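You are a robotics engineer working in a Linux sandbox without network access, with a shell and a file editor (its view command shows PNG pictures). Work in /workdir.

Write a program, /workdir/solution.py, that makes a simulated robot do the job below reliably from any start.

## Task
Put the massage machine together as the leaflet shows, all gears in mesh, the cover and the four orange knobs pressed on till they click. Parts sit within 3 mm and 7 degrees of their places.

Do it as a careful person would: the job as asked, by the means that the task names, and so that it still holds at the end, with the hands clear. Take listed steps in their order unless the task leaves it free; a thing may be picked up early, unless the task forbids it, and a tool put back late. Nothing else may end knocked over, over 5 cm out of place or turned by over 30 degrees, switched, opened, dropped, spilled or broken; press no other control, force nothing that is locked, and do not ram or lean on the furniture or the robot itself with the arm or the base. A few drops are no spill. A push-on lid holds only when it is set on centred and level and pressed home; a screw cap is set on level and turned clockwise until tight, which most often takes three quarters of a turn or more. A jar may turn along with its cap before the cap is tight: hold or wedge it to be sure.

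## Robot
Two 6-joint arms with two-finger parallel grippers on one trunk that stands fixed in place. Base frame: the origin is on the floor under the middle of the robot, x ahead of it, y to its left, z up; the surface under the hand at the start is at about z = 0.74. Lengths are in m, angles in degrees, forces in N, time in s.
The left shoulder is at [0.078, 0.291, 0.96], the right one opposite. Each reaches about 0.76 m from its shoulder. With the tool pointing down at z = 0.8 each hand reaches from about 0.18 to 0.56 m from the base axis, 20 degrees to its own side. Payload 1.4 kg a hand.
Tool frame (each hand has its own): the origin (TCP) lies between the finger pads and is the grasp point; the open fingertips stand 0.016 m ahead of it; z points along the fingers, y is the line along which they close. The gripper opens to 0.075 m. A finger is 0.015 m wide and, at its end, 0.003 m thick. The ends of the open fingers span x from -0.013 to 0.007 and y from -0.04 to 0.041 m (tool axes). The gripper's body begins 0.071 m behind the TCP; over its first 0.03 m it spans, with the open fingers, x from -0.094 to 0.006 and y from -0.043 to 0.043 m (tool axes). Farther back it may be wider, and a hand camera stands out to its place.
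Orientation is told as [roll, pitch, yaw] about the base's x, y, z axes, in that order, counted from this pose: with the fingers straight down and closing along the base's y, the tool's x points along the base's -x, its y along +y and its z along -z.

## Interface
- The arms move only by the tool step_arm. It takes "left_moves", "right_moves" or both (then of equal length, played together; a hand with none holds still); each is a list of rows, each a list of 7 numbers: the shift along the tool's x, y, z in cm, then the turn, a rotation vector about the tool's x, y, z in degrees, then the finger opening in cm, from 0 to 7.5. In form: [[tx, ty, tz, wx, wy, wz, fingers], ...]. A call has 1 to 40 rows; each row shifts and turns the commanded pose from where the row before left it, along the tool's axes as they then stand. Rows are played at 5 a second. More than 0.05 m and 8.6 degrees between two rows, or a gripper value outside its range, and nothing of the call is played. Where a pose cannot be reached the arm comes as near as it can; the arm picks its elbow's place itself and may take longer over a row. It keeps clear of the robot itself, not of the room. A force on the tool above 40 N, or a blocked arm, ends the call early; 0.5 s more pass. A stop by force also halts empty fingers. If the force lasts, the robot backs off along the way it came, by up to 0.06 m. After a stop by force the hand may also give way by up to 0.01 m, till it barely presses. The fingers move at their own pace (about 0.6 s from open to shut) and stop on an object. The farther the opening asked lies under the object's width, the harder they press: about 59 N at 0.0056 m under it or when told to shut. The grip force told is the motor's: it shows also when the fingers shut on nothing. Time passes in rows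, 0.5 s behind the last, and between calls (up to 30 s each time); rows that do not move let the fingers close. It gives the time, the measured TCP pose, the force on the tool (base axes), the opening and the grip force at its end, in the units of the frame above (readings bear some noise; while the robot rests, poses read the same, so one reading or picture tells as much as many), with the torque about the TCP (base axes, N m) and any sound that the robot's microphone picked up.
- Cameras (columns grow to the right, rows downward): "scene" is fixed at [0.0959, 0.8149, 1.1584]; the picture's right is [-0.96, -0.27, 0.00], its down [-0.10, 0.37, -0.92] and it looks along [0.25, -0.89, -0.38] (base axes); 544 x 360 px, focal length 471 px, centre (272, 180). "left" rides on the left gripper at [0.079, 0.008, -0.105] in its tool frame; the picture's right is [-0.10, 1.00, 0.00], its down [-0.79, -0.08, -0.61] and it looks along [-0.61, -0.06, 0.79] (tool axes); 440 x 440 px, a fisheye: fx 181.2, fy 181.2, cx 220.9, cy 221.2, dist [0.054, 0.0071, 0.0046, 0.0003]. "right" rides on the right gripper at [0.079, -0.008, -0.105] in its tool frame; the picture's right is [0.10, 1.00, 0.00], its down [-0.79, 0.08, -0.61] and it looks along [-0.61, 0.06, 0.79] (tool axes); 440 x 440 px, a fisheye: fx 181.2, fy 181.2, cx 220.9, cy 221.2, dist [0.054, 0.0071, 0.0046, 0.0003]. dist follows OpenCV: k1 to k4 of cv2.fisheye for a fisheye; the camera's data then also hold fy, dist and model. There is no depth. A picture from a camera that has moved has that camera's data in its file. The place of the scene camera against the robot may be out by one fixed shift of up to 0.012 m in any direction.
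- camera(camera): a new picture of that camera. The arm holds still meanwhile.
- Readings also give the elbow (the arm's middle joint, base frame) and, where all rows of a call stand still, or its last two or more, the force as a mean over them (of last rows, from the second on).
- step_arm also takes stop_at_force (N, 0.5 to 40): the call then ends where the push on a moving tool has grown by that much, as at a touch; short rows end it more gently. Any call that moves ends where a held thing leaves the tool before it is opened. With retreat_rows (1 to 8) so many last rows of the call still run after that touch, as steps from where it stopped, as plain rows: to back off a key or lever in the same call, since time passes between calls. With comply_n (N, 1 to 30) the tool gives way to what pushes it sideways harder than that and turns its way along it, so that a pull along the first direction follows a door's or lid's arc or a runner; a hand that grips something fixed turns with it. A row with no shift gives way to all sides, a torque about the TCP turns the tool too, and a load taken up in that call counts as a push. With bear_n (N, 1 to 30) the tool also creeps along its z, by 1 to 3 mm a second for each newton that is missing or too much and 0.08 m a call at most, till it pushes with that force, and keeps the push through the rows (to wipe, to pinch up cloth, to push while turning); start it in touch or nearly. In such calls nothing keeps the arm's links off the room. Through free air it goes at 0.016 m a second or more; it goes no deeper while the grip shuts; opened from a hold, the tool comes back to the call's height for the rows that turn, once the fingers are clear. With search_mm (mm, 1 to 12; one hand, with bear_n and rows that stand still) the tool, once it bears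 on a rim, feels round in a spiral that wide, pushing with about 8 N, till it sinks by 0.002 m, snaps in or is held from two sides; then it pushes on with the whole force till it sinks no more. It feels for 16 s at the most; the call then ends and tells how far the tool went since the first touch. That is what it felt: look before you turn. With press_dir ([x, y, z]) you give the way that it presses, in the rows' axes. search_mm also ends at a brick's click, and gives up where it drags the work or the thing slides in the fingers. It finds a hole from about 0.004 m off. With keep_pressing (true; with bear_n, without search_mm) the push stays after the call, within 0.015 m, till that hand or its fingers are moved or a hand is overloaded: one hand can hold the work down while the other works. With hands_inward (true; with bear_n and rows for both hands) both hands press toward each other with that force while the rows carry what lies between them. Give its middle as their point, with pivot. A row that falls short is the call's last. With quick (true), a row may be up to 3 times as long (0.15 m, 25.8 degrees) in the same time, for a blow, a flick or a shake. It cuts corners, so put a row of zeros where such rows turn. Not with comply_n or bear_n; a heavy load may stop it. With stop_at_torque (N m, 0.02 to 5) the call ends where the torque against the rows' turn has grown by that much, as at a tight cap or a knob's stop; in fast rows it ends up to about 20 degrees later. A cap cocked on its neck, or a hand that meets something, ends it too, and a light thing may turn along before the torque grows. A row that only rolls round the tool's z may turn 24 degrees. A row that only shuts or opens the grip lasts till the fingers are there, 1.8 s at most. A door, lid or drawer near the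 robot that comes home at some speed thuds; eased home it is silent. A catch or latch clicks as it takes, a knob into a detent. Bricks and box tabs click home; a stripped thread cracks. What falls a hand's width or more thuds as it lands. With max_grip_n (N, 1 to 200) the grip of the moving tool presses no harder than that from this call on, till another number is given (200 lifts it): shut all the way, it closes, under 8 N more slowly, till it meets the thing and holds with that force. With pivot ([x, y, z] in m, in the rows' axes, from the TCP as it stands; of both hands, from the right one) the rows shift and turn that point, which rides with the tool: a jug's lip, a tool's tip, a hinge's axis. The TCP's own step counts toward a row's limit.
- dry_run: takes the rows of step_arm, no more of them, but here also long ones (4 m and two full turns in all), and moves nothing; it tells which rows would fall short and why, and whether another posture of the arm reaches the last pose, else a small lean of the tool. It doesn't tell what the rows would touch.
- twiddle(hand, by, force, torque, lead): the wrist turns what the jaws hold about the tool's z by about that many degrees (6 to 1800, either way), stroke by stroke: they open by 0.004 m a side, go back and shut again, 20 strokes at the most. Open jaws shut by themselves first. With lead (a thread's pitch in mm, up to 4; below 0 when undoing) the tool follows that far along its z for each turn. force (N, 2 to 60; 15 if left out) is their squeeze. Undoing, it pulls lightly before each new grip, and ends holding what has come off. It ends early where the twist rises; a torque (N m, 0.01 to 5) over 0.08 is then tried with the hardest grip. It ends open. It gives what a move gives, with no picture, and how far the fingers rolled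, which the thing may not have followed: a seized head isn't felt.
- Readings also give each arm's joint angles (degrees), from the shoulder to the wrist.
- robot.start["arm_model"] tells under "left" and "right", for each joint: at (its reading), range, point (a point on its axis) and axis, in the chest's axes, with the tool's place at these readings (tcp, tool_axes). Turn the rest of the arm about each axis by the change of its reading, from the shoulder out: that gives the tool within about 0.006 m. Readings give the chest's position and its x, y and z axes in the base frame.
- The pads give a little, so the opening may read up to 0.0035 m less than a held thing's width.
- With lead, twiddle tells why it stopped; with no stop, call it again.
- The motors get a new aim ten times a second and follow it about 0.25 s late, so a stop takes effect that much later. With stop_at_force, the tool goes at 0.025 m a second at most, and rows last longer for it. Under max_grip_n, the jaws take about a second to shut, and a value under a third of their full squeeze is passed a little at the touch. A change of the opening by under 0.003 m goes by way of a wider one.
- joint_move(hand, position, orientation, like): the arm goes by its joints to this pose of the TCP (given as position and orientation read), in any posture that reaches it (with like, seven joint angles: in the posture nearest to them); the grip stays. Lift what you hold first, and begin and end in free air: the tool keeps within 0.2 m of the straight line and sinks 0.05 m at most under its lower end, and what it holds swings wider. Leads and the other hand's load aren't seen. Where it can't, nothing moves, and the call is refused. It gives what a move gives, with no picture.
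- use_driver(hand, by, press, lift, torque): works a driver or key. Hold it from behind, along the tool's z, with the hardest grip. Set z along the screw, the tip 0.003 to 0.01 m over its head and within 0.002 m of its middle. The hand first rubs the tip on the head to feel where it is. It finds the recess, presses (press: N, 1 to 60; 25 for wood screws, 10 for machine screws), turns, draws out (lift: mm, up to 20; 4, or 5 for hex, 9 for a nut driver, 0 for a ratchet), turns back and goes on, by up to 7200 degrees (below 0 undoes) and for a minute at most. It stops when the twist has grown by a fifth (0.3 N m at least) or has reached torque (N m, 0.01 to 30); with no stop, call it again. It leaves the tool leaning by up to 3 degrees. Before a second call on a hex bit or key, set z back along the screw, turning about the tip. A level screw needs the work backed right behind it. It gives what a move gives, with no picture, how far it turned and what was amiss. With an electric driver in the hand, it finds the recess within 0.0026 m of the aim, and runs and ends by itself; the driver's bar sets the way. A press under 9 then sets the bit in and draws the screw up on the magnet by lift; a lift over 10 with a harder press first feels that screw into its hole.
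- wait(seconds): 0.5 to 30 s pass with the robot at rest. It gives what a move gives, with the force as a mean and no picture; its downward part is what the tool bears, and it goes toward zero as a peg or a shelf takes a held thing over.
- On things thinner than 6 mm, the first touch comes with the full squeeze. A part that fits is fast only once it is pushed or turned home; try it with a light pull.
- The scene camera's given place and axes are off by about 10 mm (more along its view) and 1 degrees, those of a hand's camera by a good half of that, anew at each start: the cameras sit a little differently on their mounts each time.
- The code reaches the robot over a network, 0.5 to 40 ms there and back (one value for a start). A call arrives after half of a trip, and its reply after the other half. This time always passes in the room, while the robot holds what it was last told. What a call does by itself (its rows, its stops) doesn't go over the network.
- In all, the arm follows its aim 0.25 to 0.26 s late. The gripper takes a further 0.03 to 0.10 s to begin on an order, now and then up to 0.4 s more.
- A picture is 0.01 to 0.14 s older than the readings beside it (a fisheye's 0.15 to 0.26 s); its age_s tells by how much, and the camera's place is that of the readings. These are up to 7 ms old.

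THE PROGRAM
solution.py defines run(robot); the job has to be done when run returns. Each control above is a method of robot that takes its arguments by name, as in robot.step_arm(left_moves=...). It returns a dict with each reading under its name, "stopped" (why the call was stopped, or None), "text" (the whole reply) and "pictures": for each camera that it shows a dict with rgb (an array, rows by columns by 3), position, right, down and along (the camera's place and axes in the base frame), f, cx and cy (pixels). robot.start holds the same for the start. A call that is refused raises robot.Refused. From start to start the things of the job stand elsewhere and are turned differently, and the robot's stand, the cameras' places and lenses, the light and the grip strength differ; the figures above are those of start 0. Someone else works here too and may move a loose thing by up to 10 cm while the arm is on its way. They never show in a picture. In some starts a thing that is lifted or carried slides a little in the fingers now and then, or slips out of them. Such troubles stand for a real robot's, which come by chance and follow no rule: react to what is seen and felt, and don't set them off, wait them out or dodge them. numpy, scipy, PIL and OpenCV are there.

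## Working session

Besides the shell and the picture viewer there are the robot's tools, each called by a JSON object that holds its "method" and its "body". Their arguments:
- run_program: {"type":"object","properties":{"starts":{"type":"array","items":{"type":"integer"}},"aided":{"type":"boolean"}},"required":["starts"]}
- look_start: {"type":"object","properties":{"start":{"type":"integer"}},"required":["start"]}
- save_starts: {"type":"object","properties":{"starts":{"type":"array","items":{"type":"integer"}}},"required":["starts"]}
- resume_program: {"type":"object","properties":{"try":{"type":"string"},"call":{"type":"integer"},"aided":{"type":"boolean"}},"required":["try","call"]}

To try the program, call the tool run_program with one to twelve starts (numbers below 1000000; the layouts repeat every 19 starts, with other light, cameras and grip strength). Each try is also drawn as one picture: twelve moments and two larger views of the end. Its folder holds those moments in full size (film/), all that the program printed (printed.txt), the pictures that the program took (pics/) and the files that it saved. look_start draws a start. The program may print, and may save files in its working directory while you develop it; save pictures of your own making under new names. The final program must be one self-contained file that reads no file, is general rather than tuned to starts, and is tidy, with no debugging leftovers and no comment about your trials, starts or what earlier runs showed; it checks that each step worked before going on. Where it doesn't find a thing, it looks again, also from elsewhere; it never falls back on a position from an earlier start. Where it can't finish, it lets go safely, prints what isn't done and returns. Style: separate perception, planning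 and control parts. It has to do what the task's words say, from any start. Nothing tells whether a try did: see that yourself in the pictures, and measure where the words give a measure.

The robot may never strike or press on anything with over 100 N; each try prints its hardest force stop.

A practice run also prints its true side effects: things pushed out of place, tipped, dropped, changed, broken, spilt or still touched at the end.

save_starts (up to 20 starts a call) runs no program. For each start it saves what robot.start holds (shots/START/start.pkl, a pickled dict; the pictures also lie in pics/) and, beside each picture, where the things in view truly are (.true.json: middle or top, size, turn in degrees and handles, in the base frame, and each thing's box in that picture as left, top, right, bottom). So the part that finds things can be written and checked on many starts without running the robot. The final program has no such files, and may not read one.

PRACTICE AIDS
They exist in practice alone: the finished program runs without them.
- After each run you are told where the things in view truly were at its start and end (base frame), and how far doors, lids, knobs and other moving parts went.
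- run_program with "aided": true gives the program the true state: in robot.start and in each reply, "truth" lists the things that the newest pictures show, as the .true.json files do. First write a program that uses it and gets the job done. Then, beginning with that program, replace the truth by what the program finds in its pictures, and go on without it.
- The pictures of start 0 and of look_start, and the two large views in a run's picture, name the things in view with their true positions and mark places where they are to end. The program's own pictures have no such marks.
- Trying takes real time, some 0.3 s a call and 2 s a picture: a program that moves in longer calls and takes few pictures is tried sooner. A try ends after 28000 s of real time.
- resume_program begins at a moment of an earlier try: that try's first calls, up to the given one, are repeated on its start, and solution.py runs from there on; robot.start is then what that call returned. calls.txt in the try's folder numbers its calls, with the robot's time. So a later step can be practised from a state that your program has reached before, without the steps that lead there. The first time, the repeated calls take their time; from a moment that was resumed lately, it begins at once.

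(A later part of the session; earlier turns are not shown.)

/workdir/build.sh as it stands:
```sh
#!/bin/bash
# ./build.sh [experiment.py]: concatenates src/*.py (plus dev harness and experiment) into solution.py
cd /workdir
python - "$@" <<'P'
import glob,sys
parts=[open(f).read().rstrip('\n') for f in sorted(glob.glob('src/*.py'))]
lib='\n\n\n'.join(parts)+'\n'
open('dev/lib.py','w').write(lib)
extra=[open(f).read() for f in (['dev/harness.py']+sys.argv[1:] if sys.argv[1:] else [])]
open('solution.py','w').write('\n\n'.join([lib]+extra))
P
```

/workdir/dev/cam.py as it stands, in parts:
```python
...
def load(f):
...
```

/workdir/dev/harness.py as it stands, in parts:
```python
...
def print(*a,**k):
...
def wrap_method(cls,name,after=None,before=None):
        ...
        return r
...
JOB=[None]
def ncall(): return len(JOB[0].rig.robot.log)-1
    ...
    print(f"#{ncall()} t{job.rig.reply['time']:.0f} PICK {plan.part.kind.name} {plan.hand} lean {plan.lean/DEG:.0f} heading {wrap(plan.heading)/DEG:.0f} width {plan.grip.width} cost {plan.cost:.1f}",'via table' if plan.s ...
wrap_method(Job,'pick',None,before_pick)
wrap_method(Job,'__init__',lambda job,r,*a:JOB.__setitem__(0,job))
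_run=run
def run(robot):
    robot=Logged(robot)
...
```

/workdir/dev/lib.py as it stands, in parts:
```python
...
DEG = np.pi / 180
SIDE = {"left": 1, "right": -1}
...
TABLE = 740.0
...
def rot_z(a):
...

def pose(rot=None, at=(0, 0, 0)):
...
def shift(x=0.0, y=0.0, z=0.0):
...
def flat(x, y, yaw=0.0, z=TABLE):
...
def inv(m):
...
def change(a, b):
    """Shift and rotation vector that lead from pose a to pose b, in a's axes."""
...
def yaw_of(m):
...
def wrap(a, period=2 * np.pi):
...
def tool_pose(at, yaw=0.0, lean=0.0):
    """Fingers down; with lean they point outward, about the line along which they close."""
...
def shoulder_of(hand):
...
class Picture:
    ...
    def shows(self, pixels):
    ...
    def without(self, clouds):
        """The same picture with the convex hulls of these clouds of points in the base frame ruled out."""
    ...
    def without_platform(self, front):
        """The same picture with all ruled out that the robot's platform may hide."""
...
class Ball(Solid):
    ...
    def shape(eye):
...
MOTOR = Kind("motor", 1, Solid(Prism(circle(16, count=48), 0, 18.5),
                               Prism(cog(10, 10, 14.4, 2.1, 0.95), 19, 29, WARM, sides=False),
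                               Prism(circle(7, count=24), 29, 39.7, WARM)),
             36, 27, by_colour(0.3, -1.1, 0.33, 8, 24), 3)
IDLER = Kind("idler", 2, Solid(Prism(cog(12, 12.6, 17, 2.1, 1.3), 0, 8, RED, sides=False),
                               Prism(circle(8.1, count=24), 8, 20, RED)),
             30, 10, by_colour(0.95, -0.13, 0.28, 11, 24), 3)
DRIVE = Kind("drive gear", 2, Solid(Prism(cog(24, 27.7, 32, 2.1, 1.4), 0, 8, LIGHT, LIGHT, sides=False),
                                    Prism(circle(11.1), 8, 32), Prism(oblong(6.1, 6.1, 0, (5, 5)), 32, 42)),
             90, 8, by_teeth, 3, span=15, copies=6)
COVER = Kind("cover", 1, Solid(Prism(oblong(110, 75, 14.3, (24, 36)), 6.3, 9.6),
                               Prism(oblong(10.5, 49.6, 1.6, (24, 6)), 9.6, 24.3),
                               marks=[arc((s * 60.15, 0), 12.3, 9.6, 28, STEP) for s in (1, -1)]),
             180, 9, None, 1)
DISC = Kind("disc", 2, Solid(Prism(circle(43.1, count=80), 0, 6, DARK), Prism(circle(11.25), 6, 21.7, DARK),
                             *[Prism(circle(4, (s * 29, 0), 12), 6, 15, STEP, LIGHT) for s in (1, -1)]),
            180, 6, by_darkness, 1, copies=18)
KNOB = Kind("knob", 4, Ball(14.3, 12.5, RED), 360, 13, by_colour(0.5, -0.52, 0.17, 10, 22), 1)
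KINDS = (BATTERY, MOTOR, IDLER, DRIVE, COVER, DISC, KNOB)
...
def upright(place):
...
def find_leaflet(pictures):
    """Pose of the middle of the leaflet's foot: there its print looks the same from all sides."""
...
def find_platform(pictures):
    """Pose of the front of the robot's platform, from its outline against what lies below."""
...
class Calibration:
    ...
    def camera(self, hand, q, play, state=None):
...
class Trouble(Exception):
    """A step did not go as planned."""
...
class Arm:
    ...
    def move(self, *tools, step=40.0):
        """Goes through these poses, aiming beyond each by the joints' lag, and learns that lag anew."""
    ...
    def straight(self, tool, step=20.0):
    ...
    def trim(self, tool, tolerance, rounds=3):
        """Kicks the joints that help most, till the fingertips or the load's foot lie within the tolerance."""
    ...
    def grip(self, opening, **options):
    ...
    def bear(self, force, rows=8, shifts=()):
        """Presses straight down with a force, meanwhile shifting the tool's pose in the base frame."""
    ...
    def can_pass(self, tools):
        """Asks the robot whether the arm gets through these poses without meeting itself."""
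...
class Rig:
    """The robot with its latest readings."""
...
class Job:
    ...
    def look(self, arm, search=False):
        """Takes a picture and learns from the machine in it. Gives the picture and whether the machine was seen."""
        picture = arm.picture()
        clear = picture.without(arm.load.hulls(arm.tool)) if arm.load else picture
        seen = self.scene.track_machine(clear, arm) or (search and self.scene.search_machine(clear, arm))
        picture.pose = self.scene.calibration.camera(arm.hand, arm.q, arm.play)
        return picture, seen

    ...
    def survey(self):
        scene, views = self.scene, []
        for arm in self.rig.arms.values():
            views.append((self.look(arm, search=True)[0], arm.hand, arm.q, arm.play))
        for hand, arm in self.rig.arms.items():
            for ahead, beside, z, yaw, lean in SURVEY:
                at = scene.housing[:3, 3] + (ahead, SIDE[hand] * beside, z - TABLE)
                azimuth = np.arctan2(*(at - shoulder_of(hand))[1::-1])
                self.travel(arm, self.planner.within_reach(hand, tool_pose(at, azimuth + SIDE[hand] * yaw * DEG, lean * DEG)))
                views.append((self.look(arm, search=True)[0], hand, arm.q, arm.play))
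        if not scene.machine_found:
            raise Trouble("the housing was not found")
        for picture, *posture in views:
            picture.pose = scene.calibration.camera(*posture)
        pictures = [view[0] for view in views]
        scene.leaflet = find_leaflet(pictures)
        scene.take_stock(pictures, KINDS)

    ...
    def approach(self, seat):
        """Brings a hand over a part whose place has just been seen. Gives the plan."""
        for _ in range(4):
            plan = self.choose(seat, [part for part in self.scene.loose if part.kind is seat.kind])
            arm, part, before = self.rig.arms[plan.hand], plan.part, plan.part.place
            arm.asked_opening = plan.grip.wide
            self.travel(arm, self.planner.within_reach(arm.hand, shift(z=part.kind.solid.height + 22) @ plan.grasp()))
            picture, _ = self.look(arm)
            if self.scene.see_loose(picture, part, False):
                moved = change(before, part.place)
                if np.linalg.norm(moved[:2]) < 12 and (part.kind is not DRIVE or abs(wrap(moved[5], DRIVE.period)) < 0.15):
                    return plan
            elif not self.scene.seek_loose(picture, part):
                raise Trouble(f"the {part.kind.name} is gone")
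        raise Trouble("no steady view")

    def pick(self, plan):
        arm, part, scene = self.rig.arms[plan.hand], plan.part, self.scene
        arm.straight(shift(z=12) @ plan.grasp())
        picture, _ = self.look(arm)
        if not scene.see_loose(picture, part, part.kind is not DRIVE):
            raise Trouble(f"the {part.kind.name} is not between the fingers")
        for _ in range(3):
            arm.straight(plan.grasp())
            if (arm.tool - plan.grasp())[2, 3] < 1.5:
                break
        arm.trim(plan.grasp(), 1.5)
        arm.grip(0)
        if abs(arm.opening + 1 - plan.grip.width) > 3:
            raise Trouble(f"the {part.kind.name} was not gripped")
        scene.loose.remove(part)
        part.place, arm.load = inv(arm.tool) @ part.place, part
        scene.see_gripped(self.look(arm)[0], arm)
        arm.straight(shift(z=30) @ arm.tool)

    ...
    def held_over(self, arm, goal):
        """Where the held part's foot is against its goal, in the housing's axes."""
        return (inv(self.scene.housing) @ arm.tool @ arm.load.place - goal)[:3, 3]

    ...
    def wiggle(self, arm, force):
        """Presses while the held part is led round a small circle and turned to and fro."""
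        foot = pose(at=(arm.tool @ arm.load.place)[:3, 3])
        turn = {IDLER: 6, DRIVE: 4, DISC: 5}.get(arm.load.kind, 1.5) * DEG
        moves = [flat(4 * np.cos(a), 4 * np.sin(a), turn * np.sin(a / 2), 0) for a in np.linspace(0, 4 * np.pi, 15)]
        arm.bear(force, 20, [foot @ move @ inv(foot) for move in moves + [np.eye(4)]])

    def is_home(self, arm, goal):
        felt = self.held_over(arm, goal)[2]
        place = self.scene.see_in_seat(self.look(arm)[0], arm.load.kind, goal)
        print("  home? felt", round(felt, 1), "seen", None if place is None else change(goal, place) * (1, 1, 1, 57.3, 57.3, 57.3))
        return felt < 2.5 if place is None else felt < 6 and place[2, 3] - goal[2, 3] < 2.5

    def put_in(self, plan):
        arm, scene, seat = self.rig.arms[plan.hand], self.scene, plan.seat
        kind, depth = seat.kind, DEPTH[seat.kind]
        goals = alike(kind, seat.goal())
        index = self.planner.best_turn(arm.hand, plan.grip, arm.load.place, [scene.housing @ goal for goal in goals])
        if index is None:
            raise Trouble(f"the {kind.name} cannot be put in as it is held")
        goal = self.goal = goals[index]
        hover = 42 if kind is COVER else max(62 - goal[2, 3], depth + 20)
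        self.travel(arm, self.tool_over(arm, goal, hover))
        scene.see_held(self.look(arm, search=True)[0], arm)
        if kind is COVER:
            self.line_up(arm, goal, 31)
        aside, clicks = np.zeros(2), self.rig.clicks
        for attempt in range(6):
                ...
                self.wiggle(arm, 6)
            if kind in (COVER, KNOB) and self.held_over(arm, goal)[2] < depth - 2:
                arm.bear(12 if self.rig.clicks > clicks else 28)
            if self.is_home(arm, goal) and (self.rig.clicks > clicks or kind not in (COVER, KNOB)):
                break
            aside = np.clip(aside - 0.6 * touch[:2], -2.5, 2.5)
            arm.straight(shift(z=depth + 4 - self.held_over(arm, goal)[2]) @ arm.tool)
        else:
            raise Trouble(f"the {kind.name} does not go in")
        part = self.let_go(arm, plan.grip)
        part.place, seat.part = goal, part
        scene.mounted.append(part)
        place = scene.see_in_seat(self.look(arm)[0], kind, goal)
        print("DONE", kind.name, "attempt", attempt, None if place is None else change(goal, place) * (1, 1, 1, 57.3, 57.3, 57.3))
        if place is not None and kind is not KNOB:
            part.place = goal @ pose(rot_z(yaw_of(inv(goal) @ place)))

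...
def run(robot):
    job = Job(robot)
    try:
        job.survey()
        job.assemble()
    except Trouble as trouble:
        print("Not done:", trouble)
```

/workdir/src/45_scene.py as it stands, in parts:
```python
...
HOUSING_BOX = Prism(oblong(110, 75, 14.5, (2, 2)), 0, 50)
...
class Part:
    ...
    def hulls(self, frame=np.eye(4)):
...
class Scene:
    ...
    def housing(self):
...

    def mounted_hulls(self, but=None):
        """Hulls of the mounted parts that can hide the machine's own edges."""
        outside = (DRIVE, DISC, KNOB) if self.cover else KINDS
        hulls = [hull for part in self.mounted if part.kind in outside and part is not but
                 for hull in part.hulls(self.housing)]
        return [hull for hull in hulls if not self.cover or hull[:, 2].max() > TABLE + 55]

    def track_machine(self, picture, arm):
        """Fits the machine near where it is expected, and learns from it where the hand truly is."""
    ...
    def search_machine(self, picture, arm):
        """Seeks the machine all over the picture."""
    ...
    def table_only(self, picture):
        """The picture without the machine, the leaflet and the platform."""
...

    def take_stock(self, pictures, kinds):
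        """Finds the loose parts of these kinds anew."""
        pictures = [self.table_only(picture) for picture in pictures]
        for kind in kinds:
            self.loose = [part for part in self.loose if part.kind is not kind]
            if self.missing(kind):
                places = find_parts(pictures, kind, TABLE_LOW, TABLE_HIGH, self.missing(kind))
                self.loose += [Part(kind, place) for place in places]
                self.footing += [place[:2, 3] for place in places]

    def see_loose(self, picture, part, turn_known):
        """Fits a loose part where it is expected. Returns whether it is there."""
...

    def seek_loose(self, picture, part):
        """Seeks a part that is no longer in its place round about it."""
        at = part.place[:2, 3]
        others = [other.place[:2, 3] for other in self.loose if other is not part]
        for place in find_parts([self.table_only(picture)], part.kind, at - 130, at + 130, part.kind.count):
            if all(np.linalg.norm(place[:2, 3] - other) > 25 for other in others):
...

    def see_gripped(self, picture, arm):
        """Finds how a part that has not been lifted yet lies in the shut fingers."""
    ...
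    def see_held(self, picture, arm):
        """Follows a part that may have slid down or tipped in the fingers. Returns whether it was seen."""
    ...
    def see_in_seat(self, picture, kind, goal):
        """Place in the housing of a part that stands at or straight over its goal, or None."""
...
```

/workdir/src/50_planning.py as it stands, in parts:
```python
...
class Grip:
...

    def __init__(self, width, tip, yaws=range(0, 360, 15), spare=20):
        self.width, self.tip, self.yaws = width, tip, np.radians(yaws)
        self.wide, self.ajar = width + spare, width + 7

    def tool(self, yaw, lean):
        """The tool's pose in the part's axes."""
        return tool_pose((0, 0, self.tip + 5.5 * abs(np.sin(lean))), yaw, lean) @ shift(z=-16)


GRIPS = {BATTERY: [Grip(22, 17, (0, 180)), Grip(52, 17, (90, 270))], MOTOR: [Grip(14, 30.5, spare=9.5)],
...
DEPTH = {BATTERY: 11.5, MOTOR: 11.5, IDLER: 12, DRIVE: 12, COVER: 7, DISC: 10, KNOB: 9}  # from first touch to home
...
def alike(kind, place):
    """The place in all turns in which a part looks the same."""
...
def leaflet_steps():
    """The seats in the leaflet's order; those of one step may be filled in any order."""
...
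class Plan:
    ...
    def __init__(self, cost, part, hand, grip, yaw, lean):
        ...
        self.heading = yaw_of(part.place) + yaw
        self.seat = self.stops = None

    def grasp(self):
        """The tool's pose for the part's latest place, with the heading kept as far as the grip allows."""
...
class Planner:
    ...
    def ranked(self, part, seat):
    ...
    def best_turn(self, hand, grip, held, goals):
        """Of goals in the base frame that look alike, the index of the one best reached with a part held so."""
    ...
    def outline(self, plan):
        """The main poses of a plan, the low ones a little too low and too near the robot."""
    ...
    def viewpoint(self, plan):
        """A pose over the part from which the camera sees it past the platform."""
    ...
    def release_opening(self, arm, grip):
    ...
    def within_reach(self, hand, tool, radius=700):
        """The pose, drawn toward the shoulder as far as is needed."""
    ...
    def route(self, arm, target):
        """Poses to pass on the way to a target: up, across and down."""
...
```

```bash
cd /workdir; cat > src/70_job.py <<'E'
# ----------------------------------------------------------------------------
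# The job: look round, then fetch, put in and check one part after the other
# ----------------------------------------------------------------------------
SURVEY = ((40, 50, 930, 20, 0), (-20, 170, 890, -25, 0), (60, 330, 900, -20, 15), (130, 170, 890, 15, 25),
          (110, 0, 880, 35, 20), (10, -40, 860, -30, 5))  # ahead of and beside the machine, height, yaw, lean
CLICKING = (COVER, KNOB)
SETBACKS = 6  # so many may happen in one step of the leaflet


class Job:
    def __init__(self, robot):
        self.scene = Scene()
        self.planner = Planner(self.scene)
        self.rig = Rig(robot, self.scene.calibration)
        self.steps = leaflet_steps()
        self.parked, self.failed, self.plan = set(), [], None
        self.random = np.random.default_rng(0)

    def look(self, arm, search=False):
        """Takes a picture and learns from the machine in it. Gives the picture and whether the machine was seen."""
        picture = arm.picture()
        clear = picture.without(arm.load.hulls(arm.tool)) if arm.load else picture
        seen = self.scene.track_machine(clear, arm) or (search and self.scene.search_machine(clear, arm))
        picture.pose = self.scene.calibration.camera(arm.hand, arm.q, arm.play)
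        return picture, seen

    def go(self, arm, target):
        arm.move(*(self.planner.route(arm, target) if self.scene.leaflet is not None else [target]))

    def park(self, arm):
        if arm.hand not in self.parked:
            self.go(arm, tool_pose((270, 420 * SIDE[arm.hand], 950)))
            self.parked.add(arm.hand)

    def make_way(self, arm):
        for other in self.rig.arms.values():
            if other is not arm:
                self.park(other)

    def travel(self, arm, target):
        self.make_way(arm)
        self.parked.discard(arm.hand)
        self.go(arm, target)

    def rise(self, arm, height):
        arm.straight(self.planner.within_reach(arm.hand, shift(z=height) @ arm.tool))

    def survey(self, scatter=0):
        """Looks at the whole table with both hands and takes stock."""
        scene, views = self.scene, []
        for arm in self.rig.arms.values():
            views.append((self.look(arm, search=True)[0], arm.hand, arm.q, arm.play))
        for hand, arm in self.rig.arms.items():
            arm.asked_opening = 75
            for ahead, beside, z, yaw, lean in SURVEY + self.random.uniform(-1, 1, np.shape(SURVEY)) * scatter:
                at = scene.housing[:3, 3] + (ahead, SIDE[hand] * beside, z - TABLE)
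                azimuth = np.arctan2(*(at - shoulder_of(hand))[1::-1])
                view = tool_pose(at, azimuth + SIDE[hand] * yaw * DEG, lean * DEG)
                self.travel(arm, self.planner.within_reach(hand, view))
                views.append((self.look(arm, search=True)[0], hand, arm.q, arm.play))
        if not scene.machine_found:
            raise Trouble("the housing was not found")
        for picture, *posture in views:
            picture.pose = scene.calibration.camera(*posture)
        scene.take_stock([view[0] for view in views])

    def choose(self, seat):
        """The best plan for this seat that the robot finds clear of its own body."""
        plans = [plan for part in self.scene.loose if part.kind is seat.kind
                 for plan in self.planner.ranked(part, seat)[:40]]
        plans.sort(key=lambda plan: plan.cost + 0.3 * (plan.hand in self.parked) + sum(map(plan.is_like, self.failed)))
        for plan in plans:
            arm = self.rig.arms[plan.hand]
            self.make_way(arm)
            if arm.can_pass(self.planner.outline(plan)):
                return plan
        raise Trouble(f"no {seat.kind.name} was found within reach")

    def approach(self, seat):
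        """Brings a hand over a part whose place has just been seen. Gives the plan."""
        for _ in range(4):
            plan = self.choose(seat)
            arm, part, before = self.rig.arms[plan.hand], plan.part, plan.part.place
            arm.asked_opening = plan.grip.wide
            self.travel(arm, self.planner.viewpoint(plan))
            picture, _ = self.look(arm)
            if self.scene.see_loose(picture, part, False):
                moved = change(before, part.place)
                turned = 0 if part.kind in (KNOB, MOTOR, IDLER) else wrap(moved[5], part.kind.period)
                if np.linalg.norm(moved[:2]) < 12 and abs(turned) < 0.15:
                    return plan
            elif not self.scene.seek_loose(picture, part):
                raise Trouble(f"the {part.kind.name} is no longer in its place")
        raise Trouble(f"the {seat.kind.name} does not keep its place")

    def pick(self, plan):
        arm, part, scene = self.rig.arms[plan.hand], plan.part, self.scene
        if np.linalg.norm((arm.tool - plan.grasp())[:2, 3]) > 12:
            arm.straight(shift(z=(arm.tool - plan.grasp())[2, 3]) @ plan.grasp())
        arm.straight(shift(z=plan.grip.poise) @ plan.grasp())
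        picture, _ = self.look(arm)
        if not (scene.see_loose(picture, part, part.kind is not DRIVE) or scene.hides(picture, part)):
            raise Trouble(f"the {part.kind.name} is not between the fingers")
        arm.trim(shift(z=plan.grip.poise) @ plan.grasp(), 2.5)
        for _ in range(3):
            arm.straight(plan.grasp())
            if (arm.tool - plan.grasp())[2, 3] < 2.5:
                break
        arm.trim(plan.grasp(), 3.5)
        arm.grip(0)
        if not plan.grip.fits(arm.opening):
            raise Trouble(f"the {part.kind.name} was not gripped")
        scene.loose.remove(part)
        plan.stops, plan.origin = plan.stops, part.place
        part.place, arm.load = inv(arm.tool) @ part.place, part
        scene.see_gripped(self.look(arm)[0], arm)
        self.rise(arm, 30)

    def let_go(self, arm, grip):
        """Opens the hand and lifts it off the part."""
        part, arm.load = arm.load, None
        part.place = arm.tool @ part.place
        above = shift(z=part.kind.solid.height - grip.tip + 16) @ arm.tool
        for _ in range(3):
            try:
                arm.grip(self.planner.release_opening(arm, grip))
                arm.straight(self.planner.within_reach(arm.hand, above))
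                break
            except Slipped:
                continue
        return part

    def set_down(self, plan, stops):
        arm = self.rig.arms[plan.hand]
        stop = stops[self.planner.best_turn(arm.hand, plan.grip, arm.load.place, stops) or 0]
        self.travel(arm, shift(z=25) @ stop @ inv(arm.load.place))
        self.scene.see_held(self.look(arm)[0], arm)
        arm.straight(shift(z=5) @ stop @ inv(arm.load.place))
        arm.bear(3)
        part = self.let_go(arm, plan.grip)
        part.place = upright(part.place)
        self.scene.loose.append(part)

    def held_over(self, arm, goal):
        """Where the held part's foot is against its goal, in the housing's axes."""
        return (inv(self.scene.housing) @ arm.tool @ arm.load.place - goal)[:3, 3]

    def tool_over(self, arm, goal, height, aside=(0, 0)):
        return self.scene.housing @ shift(*aside, height) @ goal @ inv(arm.load.place)

    def carry(self, plan):
        """Brings the held part over its seat, with the machine in view. Gives its goal in the housing."""
        arm, scene, kind = self.rig.arms[plan.hand], self.scene, plan.seat.kind
        goals, extra = alike(kind, plan.seat.goal()), 0
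        for _ in range(4):
            index = self.planner.best_turn(arm.hand, plan.grip, arm.load.place, [scene.housing @ g for g in goals])
            if index is None:
                raise Trouble(f"the {kind.name} cannot be put in as it is held")
            goal = self.goal = goals[index]
            height = max(scene.machine_height() + 10 - goal[2, 3], DEPTH[kind] + 20) + extra
            self.travel(arm, self.tool_over(arm, goal, height))
            picture, seen = self.look(arm, search=True)
            scene.see_held(picture, arm)
            if seen and np.linalg.norm(self.held_over(arm, goal)[:2]) < 12:
                return goal
            extra += 0 if seen else 30
        raise Trouble("the machine was not seen")

    def line_up(self, arm, goal, height, aside=(0, 0)):
        arm.straight(self.tool_over(arm, goal, height, aside))
        self.scene.see_held(self.look(arm)[0], arm)
        arm.trim(self.tool_over(arm, goal, height, aside), 0.7)

    def wiggle(self, arm, force):
        """Presses while the held part is led round a small circle and turned to and fro."""
        foot = pose(at=(arm.tool @ arm.load.place)[:3, 3])
        turn = {IDLER: 6, DRIVE: 4, DISC: 5}.get(arm.load.kind, 1.5) * DEG
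        moves = [flat(4 * np.cos(a), 4 * np.sin(a), turn * np.sin(a / 2), 0) for a in np.linspace(0, 4 * np.pi, 15)]
        arm.bear(force, 20, [foot @ move @ inv(foot) for move in moves + [np.eye(4)]])

    def is_home(self, arm, goal):
        felt = self.held_over(arm, goal)[2]
        place = self.scene.see_in_seat(self.look(arm)[0], arm.load.kind, goal)
        print("  home? felt", round(felt, 1), "seen", None if place is None else change(goal, place) * (1, 1, 1, 57.3, 57.3, 57.3))
        return felt < 2.5 if place is None else felt < 6 and place[2, 3] - goal[2, 3] < 2.5

    def insert(self, arm, goal):
        """Lowers the held part into its seat and presses it home."""
        kind, depth = arm.load.kind, DEPTH[arm.load.kind]
        if kind is COVER:
            self.line_up(arm, goal, 31)
        aside, clicks = np.zeros(2), self.rig.clicks
        for attempt in range(6):
            if self.held_over(arm, goal)[2] > depth + 26 or attempt:
                arm.straight(self.tool_over(arm, goal, depth + 18))
            self.line_up(arm, goal, depth + 5, aside)
            arm.bear(6)
            touch = self.held_over(arm, goal)
            if touch[2] > 2 and self.rig.clicks == clicks:
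                self.wiggle(arm, 6)
            if kind in CLICKING and self.held_over(arm, goal)[2] < depth - 2:
                arm.bear(12 if self.rig.clicks > clicks else 28)
            if self.is_home(arm, goal) and (self.rig.clicks > clicks or kind not in CLICKING):
                return
            aside = np.clip(aside - 0.6 * touch[:2], -2.5, 2.5)
            self.rise(arm, depth + 4 - self.held_over(arm, goal)[2])
        raise Trouble(f"the {kind.name} does not go in")

    def put_in(self, plan):
        arm, scene, seat = self.rig.arms[plan.hand], self.scene, plan.seat
        goal = self.carry(plan)
        self.insert(arm, goal)
        part = self.let_go(arm, plan.grip)
        part.place, seat.part = goal, part
        scene.mounted.append(part)
        place = scene.see_in_seat(self.look(arm)[0], part.kind, goal)
        print("DONE", part.kind.name, None if place is None else change(goal, place) * (1, 1, 1, 57.3, 57.3, 57.3))
        if place is not None and part.kind is not KNOB:
            part.place = goal @ pose(rot_z(yaw_of(inv(goal) @ place)))

    def free_hand(self):
        """After a setback: puts a part that is still held back where it was, and lifts the hand."""
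        plan, self.plan = self.plan, None
        if plan is None:
            return
        self.failed.append(plan)
        arm = self.rig.arms[plan.hand]
        if arm.load and plan.grip.fits(arm.opening):
            self.rise(arm, 30)
            self.set_down(plan, alike(plan.part.kind, plan.origin))
        else:
            arm.load = None
            arm.grip(plan.grip.wide)
            self.rise(arm, 45)

    def fill(self, seat):
        while seat.part is None:
            self.plan = plan = self.approach(seat)
            self.pick(plan)
            if plan.stops:
                self.set_down(plan, plan.stops)
            else:
                self.put_in(plan)
            self.plan = None

    def assemble(self):
        self.survey()
        for seats in self.steps:
            for setback in range(SETBACKS + 1):
                try:
                    for seat in np.roll(seats, -setback):
                        self.fill(seat)
                    break
                except Trouble as trouble:
                    print("SETBACK", trouble)
                    self.free_hand()
                    if setback == SETBACKS:
                        raise
                    self.survey(scatter=(30, 30, 15, 15, 8))


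def run(robot):
    job = Job(robot)
    try:
        job.assemble()
        for arm in job.rig.arms.values():
            job.park(arm)
    except Trouble as trouble:
        print("Not done:", trouble)
E
python - <<'E'
def sub(f,a,b,n=1):
    s=open(f).read(); assert s.count(a)>=1,(f,a); open(f,'w').write(s.replace(a,b,n))
sub('src/70_job.py','plan.stops, plan.origin = plan.stops, part.place','plan.origin = part.place')
f='src/50_planning.py'
sub(f,'''    def __init__(self, width, tip, yaws=range(0, 360, 15), spare=20):
        self.width, self.tip, self.yaws = width, tip, np.radians(yaws)
        self.wide, self.ajar = width + spare, width + 7
''','''    def __init__(self, width, tip, yaws=range(0, 360, 15), spare=20):
        self.width, self.tip, self.yaws = width, tip, np.radians(yaws)
        self.wide, self.ajar = width + spare, width + 7
        self.poise = 15

    def fits(self, opening):
        """Whether the reading of the shut fingers, whose pads give a little, tells of this hold."""
        return abs(opening + 1 - self.width) < 3
''')
sub(f,'''        self.seat = self.stops = None
''','''        self.seat = self.stops = self.origin = None

    def is_like(self, other):
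        return self.hand == other.hand and self.grip is other.grip and abs(wrap(self.heading - other.heading)) < 20 * DEG
''')
f='src/45_scene.py'
sub(f,'''    def take_stock(self, pictures, kinds):
        """Finds the loose parts of these kinds anew."""
        pictures = [self.table_only(picture) for picture in pictures]
        for kind in kinds:
            self.loose = [part for part in self.loose if part.kind is not kind]
''','''    def take_stock(self, pictures):
        """Finds all that stands on the table anew."""
        if self.leaflet is None:
            self.leaflet, self.platform = find_leaflet(pictures), find_platform(pictures)
        pictures, self.loose = [self.table_only(picture) for picture in pictures], []
        for kind in KINDS:
''')
sub(f,'''    def seek_loose(self, picture, part):''','''    def hides(self, picture, part):
        """Whether the platform stands between the camera and much of a loose part."""
        pixels = picture.pixels(np.vstack(part.hulls()))
        return picture.without_platform(self.platform).shows(pixels).sum() < 0.6 * picture.shows(pixels).sum()

    def seek_loose(self, picture, part):''')
sub(f,'''    def mounted_hulls(self, but=None):''','''    def machine_height(self):
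        return max([HOUSING_BOX.high] + [part.place[2, 3] + part.kind.solid.height for part in self.mounted])

    def mounted_hulls(self, but=None):''')
f='dev/harness.py'
sub(f,"wrap_method(Job,'pick',None,before_pick)","""wrap_method(Job,'pick',None,before_pick)
def before_grip(arm,opening,**k):
    if opening==0 and JOB[0].plan: print(f'  #{ncall()} at grasp',change(JOB[0].plan.grasp(),arm.tool)[:2],'z %.1f'%(arm.tool-JOB[0].plan.grasp())[2,3])
wrap_method(Arm,'grip',None,before_grip)""")
E
./build.sh dev/none.py; python -c "import solution"
```

```text
(no output)
```

{"method": "run_program", "body": {"starts": [0,10,13,14], "aided": true}}

```text
start 0: the program ran to its end; ended at 685 s after 526 calls; force stops 0; side effects: none; picture: runs/018_start0/film.png
truly, at the start (base frame, m): machine housing middle [0.361, 0.04, 0.765], turned -90.0 degrees; gear motor middle [0.522, -0.121, 0.76], turned 42.0 degrees; battery pack middle [0.498, -0.191, 0.757], turned 132.0 degrees; idler gear middle [0.561, 0.234, 0.75], turned -72.0 degrees; drive gear middle [0.439, 0.347, 0.761], turned -103.0 degrees; kneading disc middle [0.424, 0.213, 0.751], turned -93.0 degrees; idler gear middle [0.688, -0.163, 0.75], turned -63.0 degrees; drive gear middle [0.517, 0.023, 0.761], turned -70.0 degrees; kneading disc middle [0.294, 0.31, 0.751], turned 76.0 degrees; massage knob middle [0.233, 0.223, 0.753], turned 96.0 degrees; massage knob middle [0.247, 0.153, 0.753], turned 87.0 degrees; massage knob middle [0.216, -0.078, 0.753], turned 108.0 degrees; massage knob middle [0.428, -0.14, 0.753], turned 3.0 degrees; machine cover middle [0.303, -0.236, 0.752], turned 100.0 degrees; machine leaflet middle [0.71, 0.09, 0.873], turned -92.0 degrees
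truly, at the end (base frame, m): machine housing middle [0.361, 0.04, 0.765], turned -90.0 degrees; gear motor middle [0.388, 0.055, 0.767], turned -71.0 degrees; battery pack middle [0.318, 0.04, 0.764], turned 90.0 degrees; idler gear middle [0.361, 0.055, 0.777], turned -165.0 degrees; drive gear middle [0.361, 0.101, 0.788], turned 90.0 degrees; kneading disc middle [0.424, 0.213, 0.751], turned -93.0 degrees; idler gear middle [0.361, 0.025, 0.777], turned 30.0 degrees; drive gear middle [0.361, -0.02, 0.788], turned -82.0 degrees; kneading disc middle [0.294, 0.31, 0.751], turned 76.0 degrees; massage knob middle [0.233, 0.223, 0.753], turned 96.0 degrees; massage knob middle [0.247, 0.153, 0.753], turned 87.0 degrees; massage knob middle [0.216, -0.078, 0.753], turned 108.0 degrees; massage knob middle [0.428, -0.14, 0.753], turned 3.0 degrees; machine cover middle [0.278, -0.245, 0.752], turned 101.0 degrees; green plug middle [0.459, -0.624, 0.748], turned 1.0 degrees

start 10: the program ran to its end; ended at 710 s after 543 calls; force stops 0; side effects: none; picture: runs/018_start10/film.png
truly, at the start (base frame, m): machine housing middle [0.411, -0.01, 0.765], turned -90.0 degrees; gear motor middle [0.553, 0.002, 0.76], turned -104.0 degrees; battery pack middle [0.541, -0.241, 0.757], turned -22.0 degrees; idler gear middle [0.434, 0.274, 0.75], turned 170.0 degrees; drive gear middle [0.591, 0.273, 0.761], turned 75.0 degrees; kneading disc middle [0.431, 0.179, 0.751], turned -94.0 degrees; idler gear middle [0.49, -0.171, 0.75], turned 59.0 degrees; drive gear middle [0.596, -0.086, 0.761], turned -72.0 degrees; kneading disc middle [0.312, 0.213, 0.751], turned -172.0 degrees; massage knob middle [0.593, 0.197, 0.753], turned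 128.0 degrees; massage knob middle [0.296, 0.06, 0.753], turned 34.0 degrees; massage knob middle [0.292, -0.043, 0.753], turned 85.0 degrees; massage knob middle [0.281, -0.118, 0.753], turned 74.0 degrees; machine cover middle [0.347, -0.296, 0.752], turned 174.0 degrees
truly, at the end (base frame, m): machine housing middle [0.411, -0.01, 0.765], turned -90.0 degrees; gear motor middle [0.439, 0.005, 0.767], turned -180.0 degrees; battery pack middle [0.368, -0.01, 0.764], turned -90.0 degrees; idler gear middle [0.411, -0.025, 0.777], turned 90.0 degrees; drive gear middle [0.411, 0.05, 0.788], turned 90.0 degrees; kneading disc middle [0.431, 0.179, 0.751], turned -94.0 degrees; idler gear middle [0.411, 0.005, 0.777], turned 46.0 degrees; drive gear middle [0.411, -0.07, 0.788], turned -83.0 degrees; massage knob middle [0.593, 0.197, 0.753], turned 128.0 degrees; massage knob middle [0.296, 0.06, 0.753], turned 34.0 degrees; massage knob middle [0.292, -0.043, 0.753], turned 85.0 degrees; massage knob middle [0.281, -0.118, 0.753], turned 74.0 degrees; machine cover middle [0.323, -0.3, 0.752], turned -7.0 degrees

start 13: the program ran to its end; ended at 795 s after 577 calls; force stops 0; side effects: none; picture: runs/018_start13/film.png
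truly, at the start (base frame, m): machine housing middle [0.361, -0.01, 0.765], turned -90.0 degrees; gear motor middle [0.545, 0.192, 0.76], turned 43.0 degrees; battery pack middle [0.494, -0.338, 0.757], turned -88.0 degrees; idler gear middle [0.498, -0.071, 0.75], turned 83.0 degrees; drive gear middle [0.509, 0.093, 0.761], turned -95.0 degrees; kneading disc middle [0.42, 0.329, 0.751], turned 179.0 degrees; idler gear middle [0.595, -0.289, 0.75], turned 113.0 degrees; drive gear middle [0.508, -0.163, 0.761], turned -35.0 degrees; kneading disc middle [0.257, 0.177, 0.751], turned -89.0 degrees; massage knob middle [0.339, 0.301, 0.753], turned -147.0 degrees; massage knob middle [0.382, 0.15, 0.753], turned -13.0 degrees; massage knob middle [0.226, -0.018, 0.753], turned -35.0 degrees; massage knob middle [0.248, -0.086, 0.753], turned 96.0 degrees; machine cover middle [0.324, -0.217, 0.752], turned -2.0 degrees; machine leaflet middle [0.697, 0.056, 0.873], turned -89.0 degrees
truly, at the end (base frame, m): machine housing middle [0.361, -0.01, 0.765], turned -90.0 degrees; gear motor middle [0.389, 0.005, 0.767], turned 72.0 degrees; battery pack middle [0.318, -0.01, 0.764], turned -91.0 degrees; idler gear middle [0.361, 0.005, 0.777], turned -12.0 degrees; drive gear middle [0.361, -0.07, 0.788], turned -96.0 degrees; kneading disc middle [0.42, 0.329, 0.751], turned 179.0 degrees; idler gear middle [0.361, -0.025, 0.777], turned 147.0 degrees; drive gear middle [0.361, 0.051, 0.788], turned -91.0 degrees; kneading disc middle [0.257, 0.177, 0.751], turned -89.0 degrees; massage knob middle [0.339, 0.301, 0.753], turned -147.0 degrees; massage knob middle [0.382, 0.15, 0.753], turned -13.0 degrees; massage knob middle [0.226, -0.018, 0.753], turned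 -35.0 degrees; massage knob middle [0.248, -0.086, 0.753], turned 96.0 degrees; machine cover middle [0.313, -0.216, 0.752], turned 178.0 degrees

start 14: the program ran to its end; ended at 638 s after 524 calls; force stops 0; side effects: none; picture: runs/018_start14/film.png
truly, at the start (base frame, m): machine housing middle [0.405, 0.078, 0.765], turned -90.0 degrees; gear motor middle [0.518, 0.092, 0.76], turned -108.0 degrees; battery pack middle [0.574, -0.128, 0.757], turned 83.0 degrees; idler gear middle [0.585, 0.072, 0.75], turned -58.0 degrees; drive gear middle [0.578, 0.201, 0.761], turned -91.0 degrees; kneading disc middle [0.484, 0.303, 0.751], turned -178.0 degrees; idler gear middle [0.629, -0.219, 0.75], turned -59.0 degrees; drive gear middle [0.564, -0.019, 0.761], turned 174.0 degrees; kneading disc middle [0.407, 0.439, 0.751], turned 173.0 degrees; massage knob middle [0.333, 0.321, 0.753], turned 57.0 degrees; massage knob middle [0.277, 0.204, 0.753], turned -166.0 degrees; massage knob middle [0.28, 0.113, 0.753], turned 117.0 degrees; massage knob middle [0.276, 0.028, 0.753], turned 103.0 degrees; machine cover middle [0.37, -0.147, 0.752], turned -3.0 degrees
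truly, at the end (base frame, m): machine housing middle [0.405, 0.078, 0.765], turned -90.0 degrees; kneading disc middle [0.404, 0.018, 0.809], turned -173.0 degrees; kneading disc middle [0.406, 0.139, 0.809], turned -88.0 degrees; massage knob middle [0.405, 0.167, 0.819], turned -33.0 degrees; massage knob middle [0.407, 0.11, 0.819], turned 75.0 degrees; massage knob middle [0.433, 0.021, 0.819], turned -123.0 degrees; massage knob middle [0.376, 0.015, 0.819], turned -105.0 degrees; machine cover middle [0.405, 0.078, 0.798], turned 89.0 degrees; green plug middle [0.509, -0.574, 0.748], turned 1.0 degrees; black plug middle [0.593, -0.576, 0.748], turned 1.0 degrees
```

```bash
cd /workdir; grep -A200 "PICK cover" runs/018_start14/dev.txt | cut -c1-170 | grep -v "loose\|held est" | head -90; for s in 0 10 13; do echo == $s; grep -A9 "PICK cover" runs/018_start$s/dev.txt | cut -c1-200| head -16; grep -c SETBACK runs/018_start$s/dev.txt; done
```

```text
#257 t318 PICK cover right lean 10 heading 88 width 21 cost 0.8 
  #259 trim [-0.  -1.3  0.3] -> [-0.  -1.3  0.3] [0.6 0.1 0.1] n 0
  #260 trim [ 0.5 -1.4  0.3] -> [ 0.5 -1.4  0.3] [0.4 0.2 0.1] n 0
  #260 at grasp [ 1.2 -0.5] z 0.3
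  #262 gripped True w21.6 [ 0.6  0.1 28.7]
  #265 look(no machine) est [ 2.   1.5 36.2  0.1  0.3  0.2] true [ 3.   2.  36.8  0.   0. ] F [-6.6 -7.7 -3.1] w21.6
  #267 look(no machine) est [ 2.6 -0.1 65.9 -0.2  0.2  0.3] true [ 4.   1.  65.8  0.   0. ] F [ -9.5 -11.2  -4.1] w21.6
SETBACK the right hand cannot reach there
  #270 look(no machine) est [229.7 -36.5 -23.9  -1.7  -0.2  87.8] true [227.  -39.  -35.2  88.    1. ] F [-0.6  0.8  0.1] w21.1
  #273 bear3 est [228.4 -33.7 -43.6  -0.6  -0.1  88. ] true  F [-0.4 -0.3 -0.3] w21.1
stock [('cov', 362, -148), ('dis', 397, 440), ('dis', 475, 305), ('kno', 270, 206), ('kno', 324, 321), ('kno', 269, 31), ('kno', 271, 115)] housing [398.   80.5] -90 miss
#307 t393 PICK cover left lean 20 heading -92 width 21 cost 1.2 
  #309 trim [-0.  -0.8  3.1] -> [-0.  -0.8  3.1] [-0.3 -0.3 -0.1] n 0
  #310 trim [-1.1  1.  -1.4] -> [-1.1  1.  -1.4] [ 0.1  0.1 -0.1] n 0
  #310 at grasp [ 1.3 -1.1] z -1.3
  #312 gripped True w21.5 [ 3.9  0.1 27.7]
  #315 look(no machine) est [ 0.5 -3.2 33.4  0.7 -0.2 -0.8] true [ 0.  -1.  32.8 -1.   1. ] F [-5.   1.9 -0.7] w21.5
  #317 look(no machine) est [ 0.4 -2.5 60.3  0.6 -0.2 -0.4] true [ 0.  -1.  59.8 -1.   1. ] F [ 0.5 -0.9 -2. ] w21.5
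  #319 look(no machine) est [-1.6 -4.8 89.4  0.8 -0.4 -0.3] true [-2.  -3.  89.8 -1.   1. ] F [-0.7  0.6 -1.6] w21.5
  #321 look est [ -0.9  -3.3 120.3   0.7  -0.4  -0.3] true [ -1.   -2.  119.8  -1.    1. ] F [-2.3  2.  -2.2] w21.5
  #323 look(no machine) est [-0.8 -2.5 26.6  1.3 -0.6 -0.1] true [ 0.  -1.  25.8 -1.   1. ] F [1.2 0.  0.1] w21.5
  #324 trim [-2.2  0.7 -4.5] -> [-0.   0.1 -6.9] [-0.5  0.8  0.2] n 1
  #326 look(no machine) est [ 0.2  0.7 11.3 -0.1  0.  -0.1] true [ 1.   2.  10.8 -1.   0. ] F [ 0.4 -0.5  0.7] w21.5
  #328 trim [ 0.7 -0.2 -0.7] -> [-0.3  0.1 -3.3] [-0.  0.  0.] n 2
  #329 t417.2 step_arm {'bear_n': 6} {'heard': 'snap'}
  #330 bear6 est [-0.9 -1.5  1.3  0.3 -0.2  0. ] true  F [-0.3  0.8  0.6] w21.5
  #332 bear12 est [-0.9 -1.3  1.2  0.3 -0.2 -0. ] true  F [-3.5  2.8  0.1] w21.5
  #333 look(no machine) est [-0.8 -1.2  1.   0.2 -0.2 -0.1] true [ 0.   0.   1.8 -1.   0. ] F [-3.5  2.8  0.1] w21.5
  home? felt 1.2 seen [ 0.6 -0.1  0.1  0.2 -0.2 -0.1]
DONE cover [-0.   0.  -0.1  0.3 -0.1 -0.1]
#339 t427 PICK disc left lean 0 heading -53 width 22.5 cost 1.0 
  #343 trim [4.9 1.  3.2] -> [ 2.2  0.5 -1.2] [-0.7  0.  -0. ] n 2
  #344 trim [-0.7 -1.1 -0.6] -> [-0.7 -1.1 -0.6] [ 0.1 -0.2 -0. ] n 0
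  #344 at grasp [-0.4 -1.2] z -0.6
  #346 gripped True w22.2 [ 0.1  0.  24.1]
  #349 look est [-1.1 -0.1 28.3 -0.   0.1 -0.2] true [-1.9  1.  28.3 -0.8  1. ] F [-1.4  1.4 -1.5] w22.2
  #351 look est [ 0.5  0.1 14.7  0.1  0.  -0.1] true [-0.9  1.  14.3 -0.8  0. ] F [0.9 1.2 1.8] w22.2
  #351 trim [ 0.2 -0.4 -0.3] -> [ 0.2 -0.4 -0.3] [-0.1  0.   0.1] n 0
  #353 bear6 est [ 0.  -1.4 -0.7  0.4 -0.1 -0.1] true  F [ 1.   0.3 -0.5] w22.2
  #354 look est [ 0.  -0.9 -0.7  0.3 -0.1 -0.1] true [-0.9  0.  -0.7 -0.8  0. ] F [ 1.   0.3 -0.5] w22.2
  home? felt -0.7 seen [ 0.3  0.3 -1.8  0.3 -0.2  0.1]
DONE disc [ 0.2  0.3 -1.8  0.2 -0.1 -0.2]
#360 t448 PICK disc left lean 0 heading 32 width 22.5 cost 1.0 
  #363 trim [ 1.  -2.5  2.2] -> [-0.9  1.4 -1.2] [-1.  -0.4 -0.1] n 1
  #364 trim [ 0.2 -1.4 -0.4] -> [ 0.2 -1.4 -0.4] [0.  0.1 0.1] n 0
  #364 at grasp [ 0.5 -1.3] z -0.4
  #366 gripped True w21.8 [ 0.3  0.2 23.9]
  #369 look est [ 0.9  0.3 28.8 -0.1  0.3 -0.2] true [-0.1  0.  28.3 -1.7  0. ] F [-2.7  2.1  1. ] w21.8
  #371 look est [ 0.2  1.  13.8  0.  -0.1 -0.2] true [-0.1  1.  13.3 -0.7  0. ] F [ 0.  -0.6  0.8] w21.8
  #373 trim [ 1.1 -0.3 -1.3] -> [-0.   0.3 -5.8] [-0.3  0.1  0. ] n 2
  #375 bear6 est [-0.3 -0.4 -0.6  0.3  0.5 -0. ] true  F [-1.   1.5  0.5] w21.8
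  #376 look est [-0.1 -0.4 -0.8  0.3  0.4  0. ] true [-0.1  0.  -0.7 -0.7  0. ] F [-1.   1.5  0.5] w21.8
  home? felt -0.6 seen [-0.1  0.3 -1.3  0.   0.1  0. ]
DONE disc [-0.1 -0.1 -1.2  0.3  0.1 -0.4]
#382 t471 PICK knob left lean 0 heading 45 width 28.6 cost 0.3 
  #384 trim [-0.6  0.4  0.4] -> [-0.6  0.4  0.4] [-0.3  0.2  0.2] n 0
  #385 trim [-0.7  0.2 -1.3] -> [-0.7  0.2 -1.3] [-0.1  0.1  0.2] n 0
  #385 at grasp [0.3 0.6] z -1.3
  #387 gripped True w27.2 [-0.  -0.  20.1]
  #390 look(no machine) est [-0.6 -0.3 31.3  0.5 -0.2  0.6] true [   0.2    0.2   30.8 -165.7    1. ] F [-6.9  5.  -0.9] w27.2
  #392 look est [ 2.7 -0.6 60.9  0.5 -0.4 -0.7] true [   3.2    0.2   60.8 -166.7    1. ] F [-0.7  0.7  0.1] w27.2
  #395 look est [ 0.4 -1.2 12.4 -0.4 -0.2 -0.3] true [   1.2   -0.8   11.8 -166.7    0. ] F [-0.9  0.5  1.5] w27.2
  #397 trim [-1.1 -0.3 -2.2] -> [-0.   0.5 -4.2] [-0.1  0.2  0.1] n 2
  #399 bear6 est [-1.1 -0.1 -0.9 -0.1  0.3 -0.1] true  F [ 1.1 -1.6  1.6] w27.2
  #400 t493.3 step_arm {'bear_n': 28} {'heard': 'snap'}
  #401 bear28 est [-2.2  0.3 -1.4  0.   1.8 -0.4] true  F [ 0.7 -2.4  1.2] w27.2
  #402 look est [-1.2  0.1 -1.5 -0.   1.8 -0.5] true [   0.2    0.2   -1.2 -166.7    5. ] F [ 0.7 -2.4  1.2] w27.2
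  home? felt -1.4 seen [ 0.  -0.2 -1.7  0.   0.   0. ]
DONE knob [-0.3  0.  -2.4 -0.  -0.1  0. ]
#408 t501 PICK knob left lean 0 heading -0 width 28.6 cost 0.3 
  #410 trim [ 2.  -1.4  0.5] -> [ 2.  -1.4  0.5] [-0.2  0.2  0.3] n 0
  #411 trim [-0.3 -1.2 -1.5] -> [-0.3 -1.2 -1.5] [-0.1  0.2  0.4] n 0
  #411 at grasp [ 0.3 -1.2] z -1.5
  #413 gripped True w27.3 [-0.7  0.2 19.7]
  #416 look(no machine) est [-1.7  1.1 36.8  0.1 -0.4  0.5] true [-0.9  2.8 36.8 56.3  1. ] F [-2.3  2.1  0.3] w27.2
  #418 look(no machine) est [-2.2  0.1 60.3 -0.7  0.1  0.3] true [ 57.1  -0.2   0.8 163.3   0. ] F [-0.4  1.  -3.1] w27.2
  #420 look(no machine) est [-1.1  0.2 90.4 -0.6  0.1  0.2] true [ 57.1  -0.2   0.8 163.3   0. ] F [-0.4  0.7 -2.4] w27.2
  #422 look est [ -1.    0.9 117.   -0.9   0.2   0.1] true [ 57.1  -0.2   0.8 163.3   0. ] F [ 0.5  0.7 -2.2] w27.2
  #425 look(no machine) est [-1.3 -1.2 12.2 -0.3 -0.  -0. ] true [-0.9 -0.2 11.8 56.3  0. ] F [-1.   0.4  1.5] w27.2
  #428 trim [-1.2  1.3 -1.8] -> [-0.  -0.1 -4.9] [-0.3 -0.  -0.4] n 3
  #429 t524.4 step_arm {'bear_n': 6} {'heard': 'snap'}
  #430 bear6 est [-0.8 -1.1  0.4  0.   0.3  0.4] true  F [-2.5  1.6  0.9] w27.2
  #432 bear12 est [-2.8 -1.  -0.8  0.2  0.8  0.5] true  F [0.2 0.1 0.9] w27.3
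  #433 look(no machine) est [-2.7 -0.9 -0.7  0.2  0.8  0.4] true [-1.9 -0.2 -1.2 56.3  3. ] F [0.2 0.1 0.9] w27.3
  home? felt -0.8 seen [-0.4 -0.6 -3.2  0.1 -0.1  0. ]
DONE knob [-0.2 -1.7  1.4  0.3 -0.   0. ]
#439 t535 PICK knob left lean 10 heading -150 width 28.6 cost 0.6 
  #441 trim [-0.1  0.2 -0.1] -> [-0.1  0.2 -0.1] [ 0.2  0.  -0.3] n 0
  #442 trim [ 0.6 -0.7  1.2] -> [ 0.6 -0.7  1.2] [-0.1  0.1  0.3] n 0
  #442 at grasp [-0.   0.9] z 1.2
== 0
#184 t234 PICK cover right lean 0 heading 10 width 21 cost 0.0 
  #186 loose True [ 295.2 -232.6] -80 true-est [ 0.2  0.5 -0.5 -0.1  0. ]
  #186 trim [-1.1 -1.1 -2. ] -> [-1.1 -1.1 -2. ] [-0.1  0.  -0.3] n 0
  #187 trim [-1.7 -0.3 -0.6] -> [-1.7 -0.3 -0.6] [0.1 0.6 0. ] n 0
  #187 at grasp [1.6 0. ] z -0.6
  #189 gripped True w21.7 [-1.7 -0.1 26.9]
  #192 look(no machine) est [ 1.5  2.5 35.8  0.3  0.2  0. ] true [ 2.   2.  35.8  0.   0. ] F [ 0.4 -1.9 -2.5] w21.7
  #192 held est [ 1.4  2.5 35.5  0.3  0.3  0.1] true [ 2.   2.  35.8  0.   0. ] F [ 0.4 -1.9 -2.5] w21.7
  #194 look(no machine) est [ 3.7 -0.6 55.9 -0.6 -0.5  0.1] true [ 3.   0.  56.8  0.   1. ] F [-1.1 -1.3 -3.1] w21.7
  #194 held est [ 3.8 -0.7 56.1 -0.7 -0.5  0.1] true [ 3.   0.  56.8  0.   1. ] F [-1.1 -1.3 -3.1] w21.7
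--
#237 t305 PICK cover right lean 0 heading 10 width 21 cost 0.0 
  #239 loose True [ 293.2 -233.6] -80 true-est [-0.8  0.8 -0.5 -0.2  0. ]
  #239 trim [ 0.4 -0.1  0.9] -> [ 0.4 -0.1  0.9] [ 0.3  0.1 -0.1] n 0
  #240 trim [-1.1 -0.7  0.5] -> [-1.1 -0.7  0.5] [ 0.3  0.2 -0.1] n 0
  #240 at grasp [ 1.2 -0.4] z 0.5
7
== 10
#213 t255 PICK cover right lean 0 heading 84 width 21 cost 0.0 
  #215 loose True [ 342.1 -297.9] -5 true-est [-1.6 -1.6 -0.5 -0.5  0. ]
  #215 trim [ 0.6 -0.9 -0.6] -> [ 0.6 -0.9 -0.6] [ 0.6 -0.  -0.2] n 0
  #216 trim [-1.4  0.2 -0.8] -> [-1.4  0.2 -0.8] [-0.2  0.   0.1] n 0
  #216 at grasp [-0.   1.3] z -0.8
  #218 gripped True w21.4 [ 0.1 -0.  27.3]
  #221 look(no machine) est [ 3.8  2.4 34.2  0.3  0.3  0.2] true [ 4.   4.  33.8  0.   0. ] F [-4.9 -4.6 -1.7] w21.4
  #221 held est [ 3.7  2.4 34.3  0.2  0.2  0.2] true [ 4.   4.  33.8  0.   0. ] F [-4.9 -4.6 -1.7] w21.4
  #223 look(no machine) est [ 2.7 -0.4 59.5 -0.2 -0.1  0.2] true [ 3.   1.  58.8  0.   0. ] F [-3.3 -3.2 -3.2] w21.4
  #223 held est [ 2.7 -0.4 59.5 -0.1 -0.2  0.2] true [ 3.   1.  58.8  0.   0. ] F [-3.3 -3.2 -3.2] w21.4
--
#264 t327 PICK cover right lean 0 heading -96 width 21 cost 0.0 
  #266 loose True [ 338.7 -299.1] -6 true-est [-0.5 -2.2 -0.5 -0.2  0. ]
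  #266 trim [ 1.8 -1.4  2.2] -> [ 1.8 -1.4  2.2] [-0.3 -0.1 -0.1] n 0
  #267 trim [-1.3 -0.4 -1.7] -> [-1.3 -0.4 -1.7] [ 0.2  0.1 -0. ] n 0
  #267 at grasp [-0.5 -1.2] z -1.7
8
== 13
#233 t305 PICK cover right lean 0 heading 88 width 21 cost 0.0 
  #235 loose True [ 330.2 -214.3] -2 true-est [ 0.2  0.4 -0.5 -0.2  0. ]
  #235 trim [ 0.3 -1.  -0.2] -> [ 0.3 -1.  -0.2] [-0.1 -0.   0.2] n 0
  #236 trim [-0.5  0.  -0.7] -> [-0.5  0.  -0.7] [-0.1  0.1  0.2] n 0
  #236 at grasp [-0.   0.5] z -0.7
  #238 gripped True w21.6 [ 0.4  0.1 27.3]
  #241 look(no machine) est [ 0.7  0.  34.9 -0.1  0.4  0.4] true [ 1.   2.  34.8  0.   0. ] F [-4.4 -4.8 -2.3] w21.6
  #241 held est [ 0.6 -0.  34.8 -0.1  0.4  0.3] true [ 1.   2.  34.8  0.   0. ] F [-4.4 -4.8 -2.3] w21.6
  #243 look(no machine) est [ 0.3 -0.8 57.2 -0.8 -0.5  0.2] true [ 0.   1.  56.8  0.   1. ] F [-4.  -3.8 -3.4] w21.6
  #243 held est [ 0.3 -0.8 57.2 -0.7 -0.5  0.2] true [ 0.   1.  56.8  0.   1. ] F [-4.  -3.8 -3.4] w21.6
--
#286 t381 PICK cover right lean 0 heading -92 width 21 cost 0.6 
  #288 loose True [ 330.9 -211.5] -2 true-est [ 1.1  0.3 -0.5 -0.1  0. ]
  #289 trim [4.5 0.9 4.1] -> [-1.9 -1.3  1.6] [ 0.5 -0.1 -0.3] n 1
  #290 trim [ 0.1 -0.7 -0.1] -> [ 0.1 -0.7 -0.1] [ 0.1 -0.   0.3] n 0
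  #290 at grasp [-0.7  0.1] z -0.1
8
```

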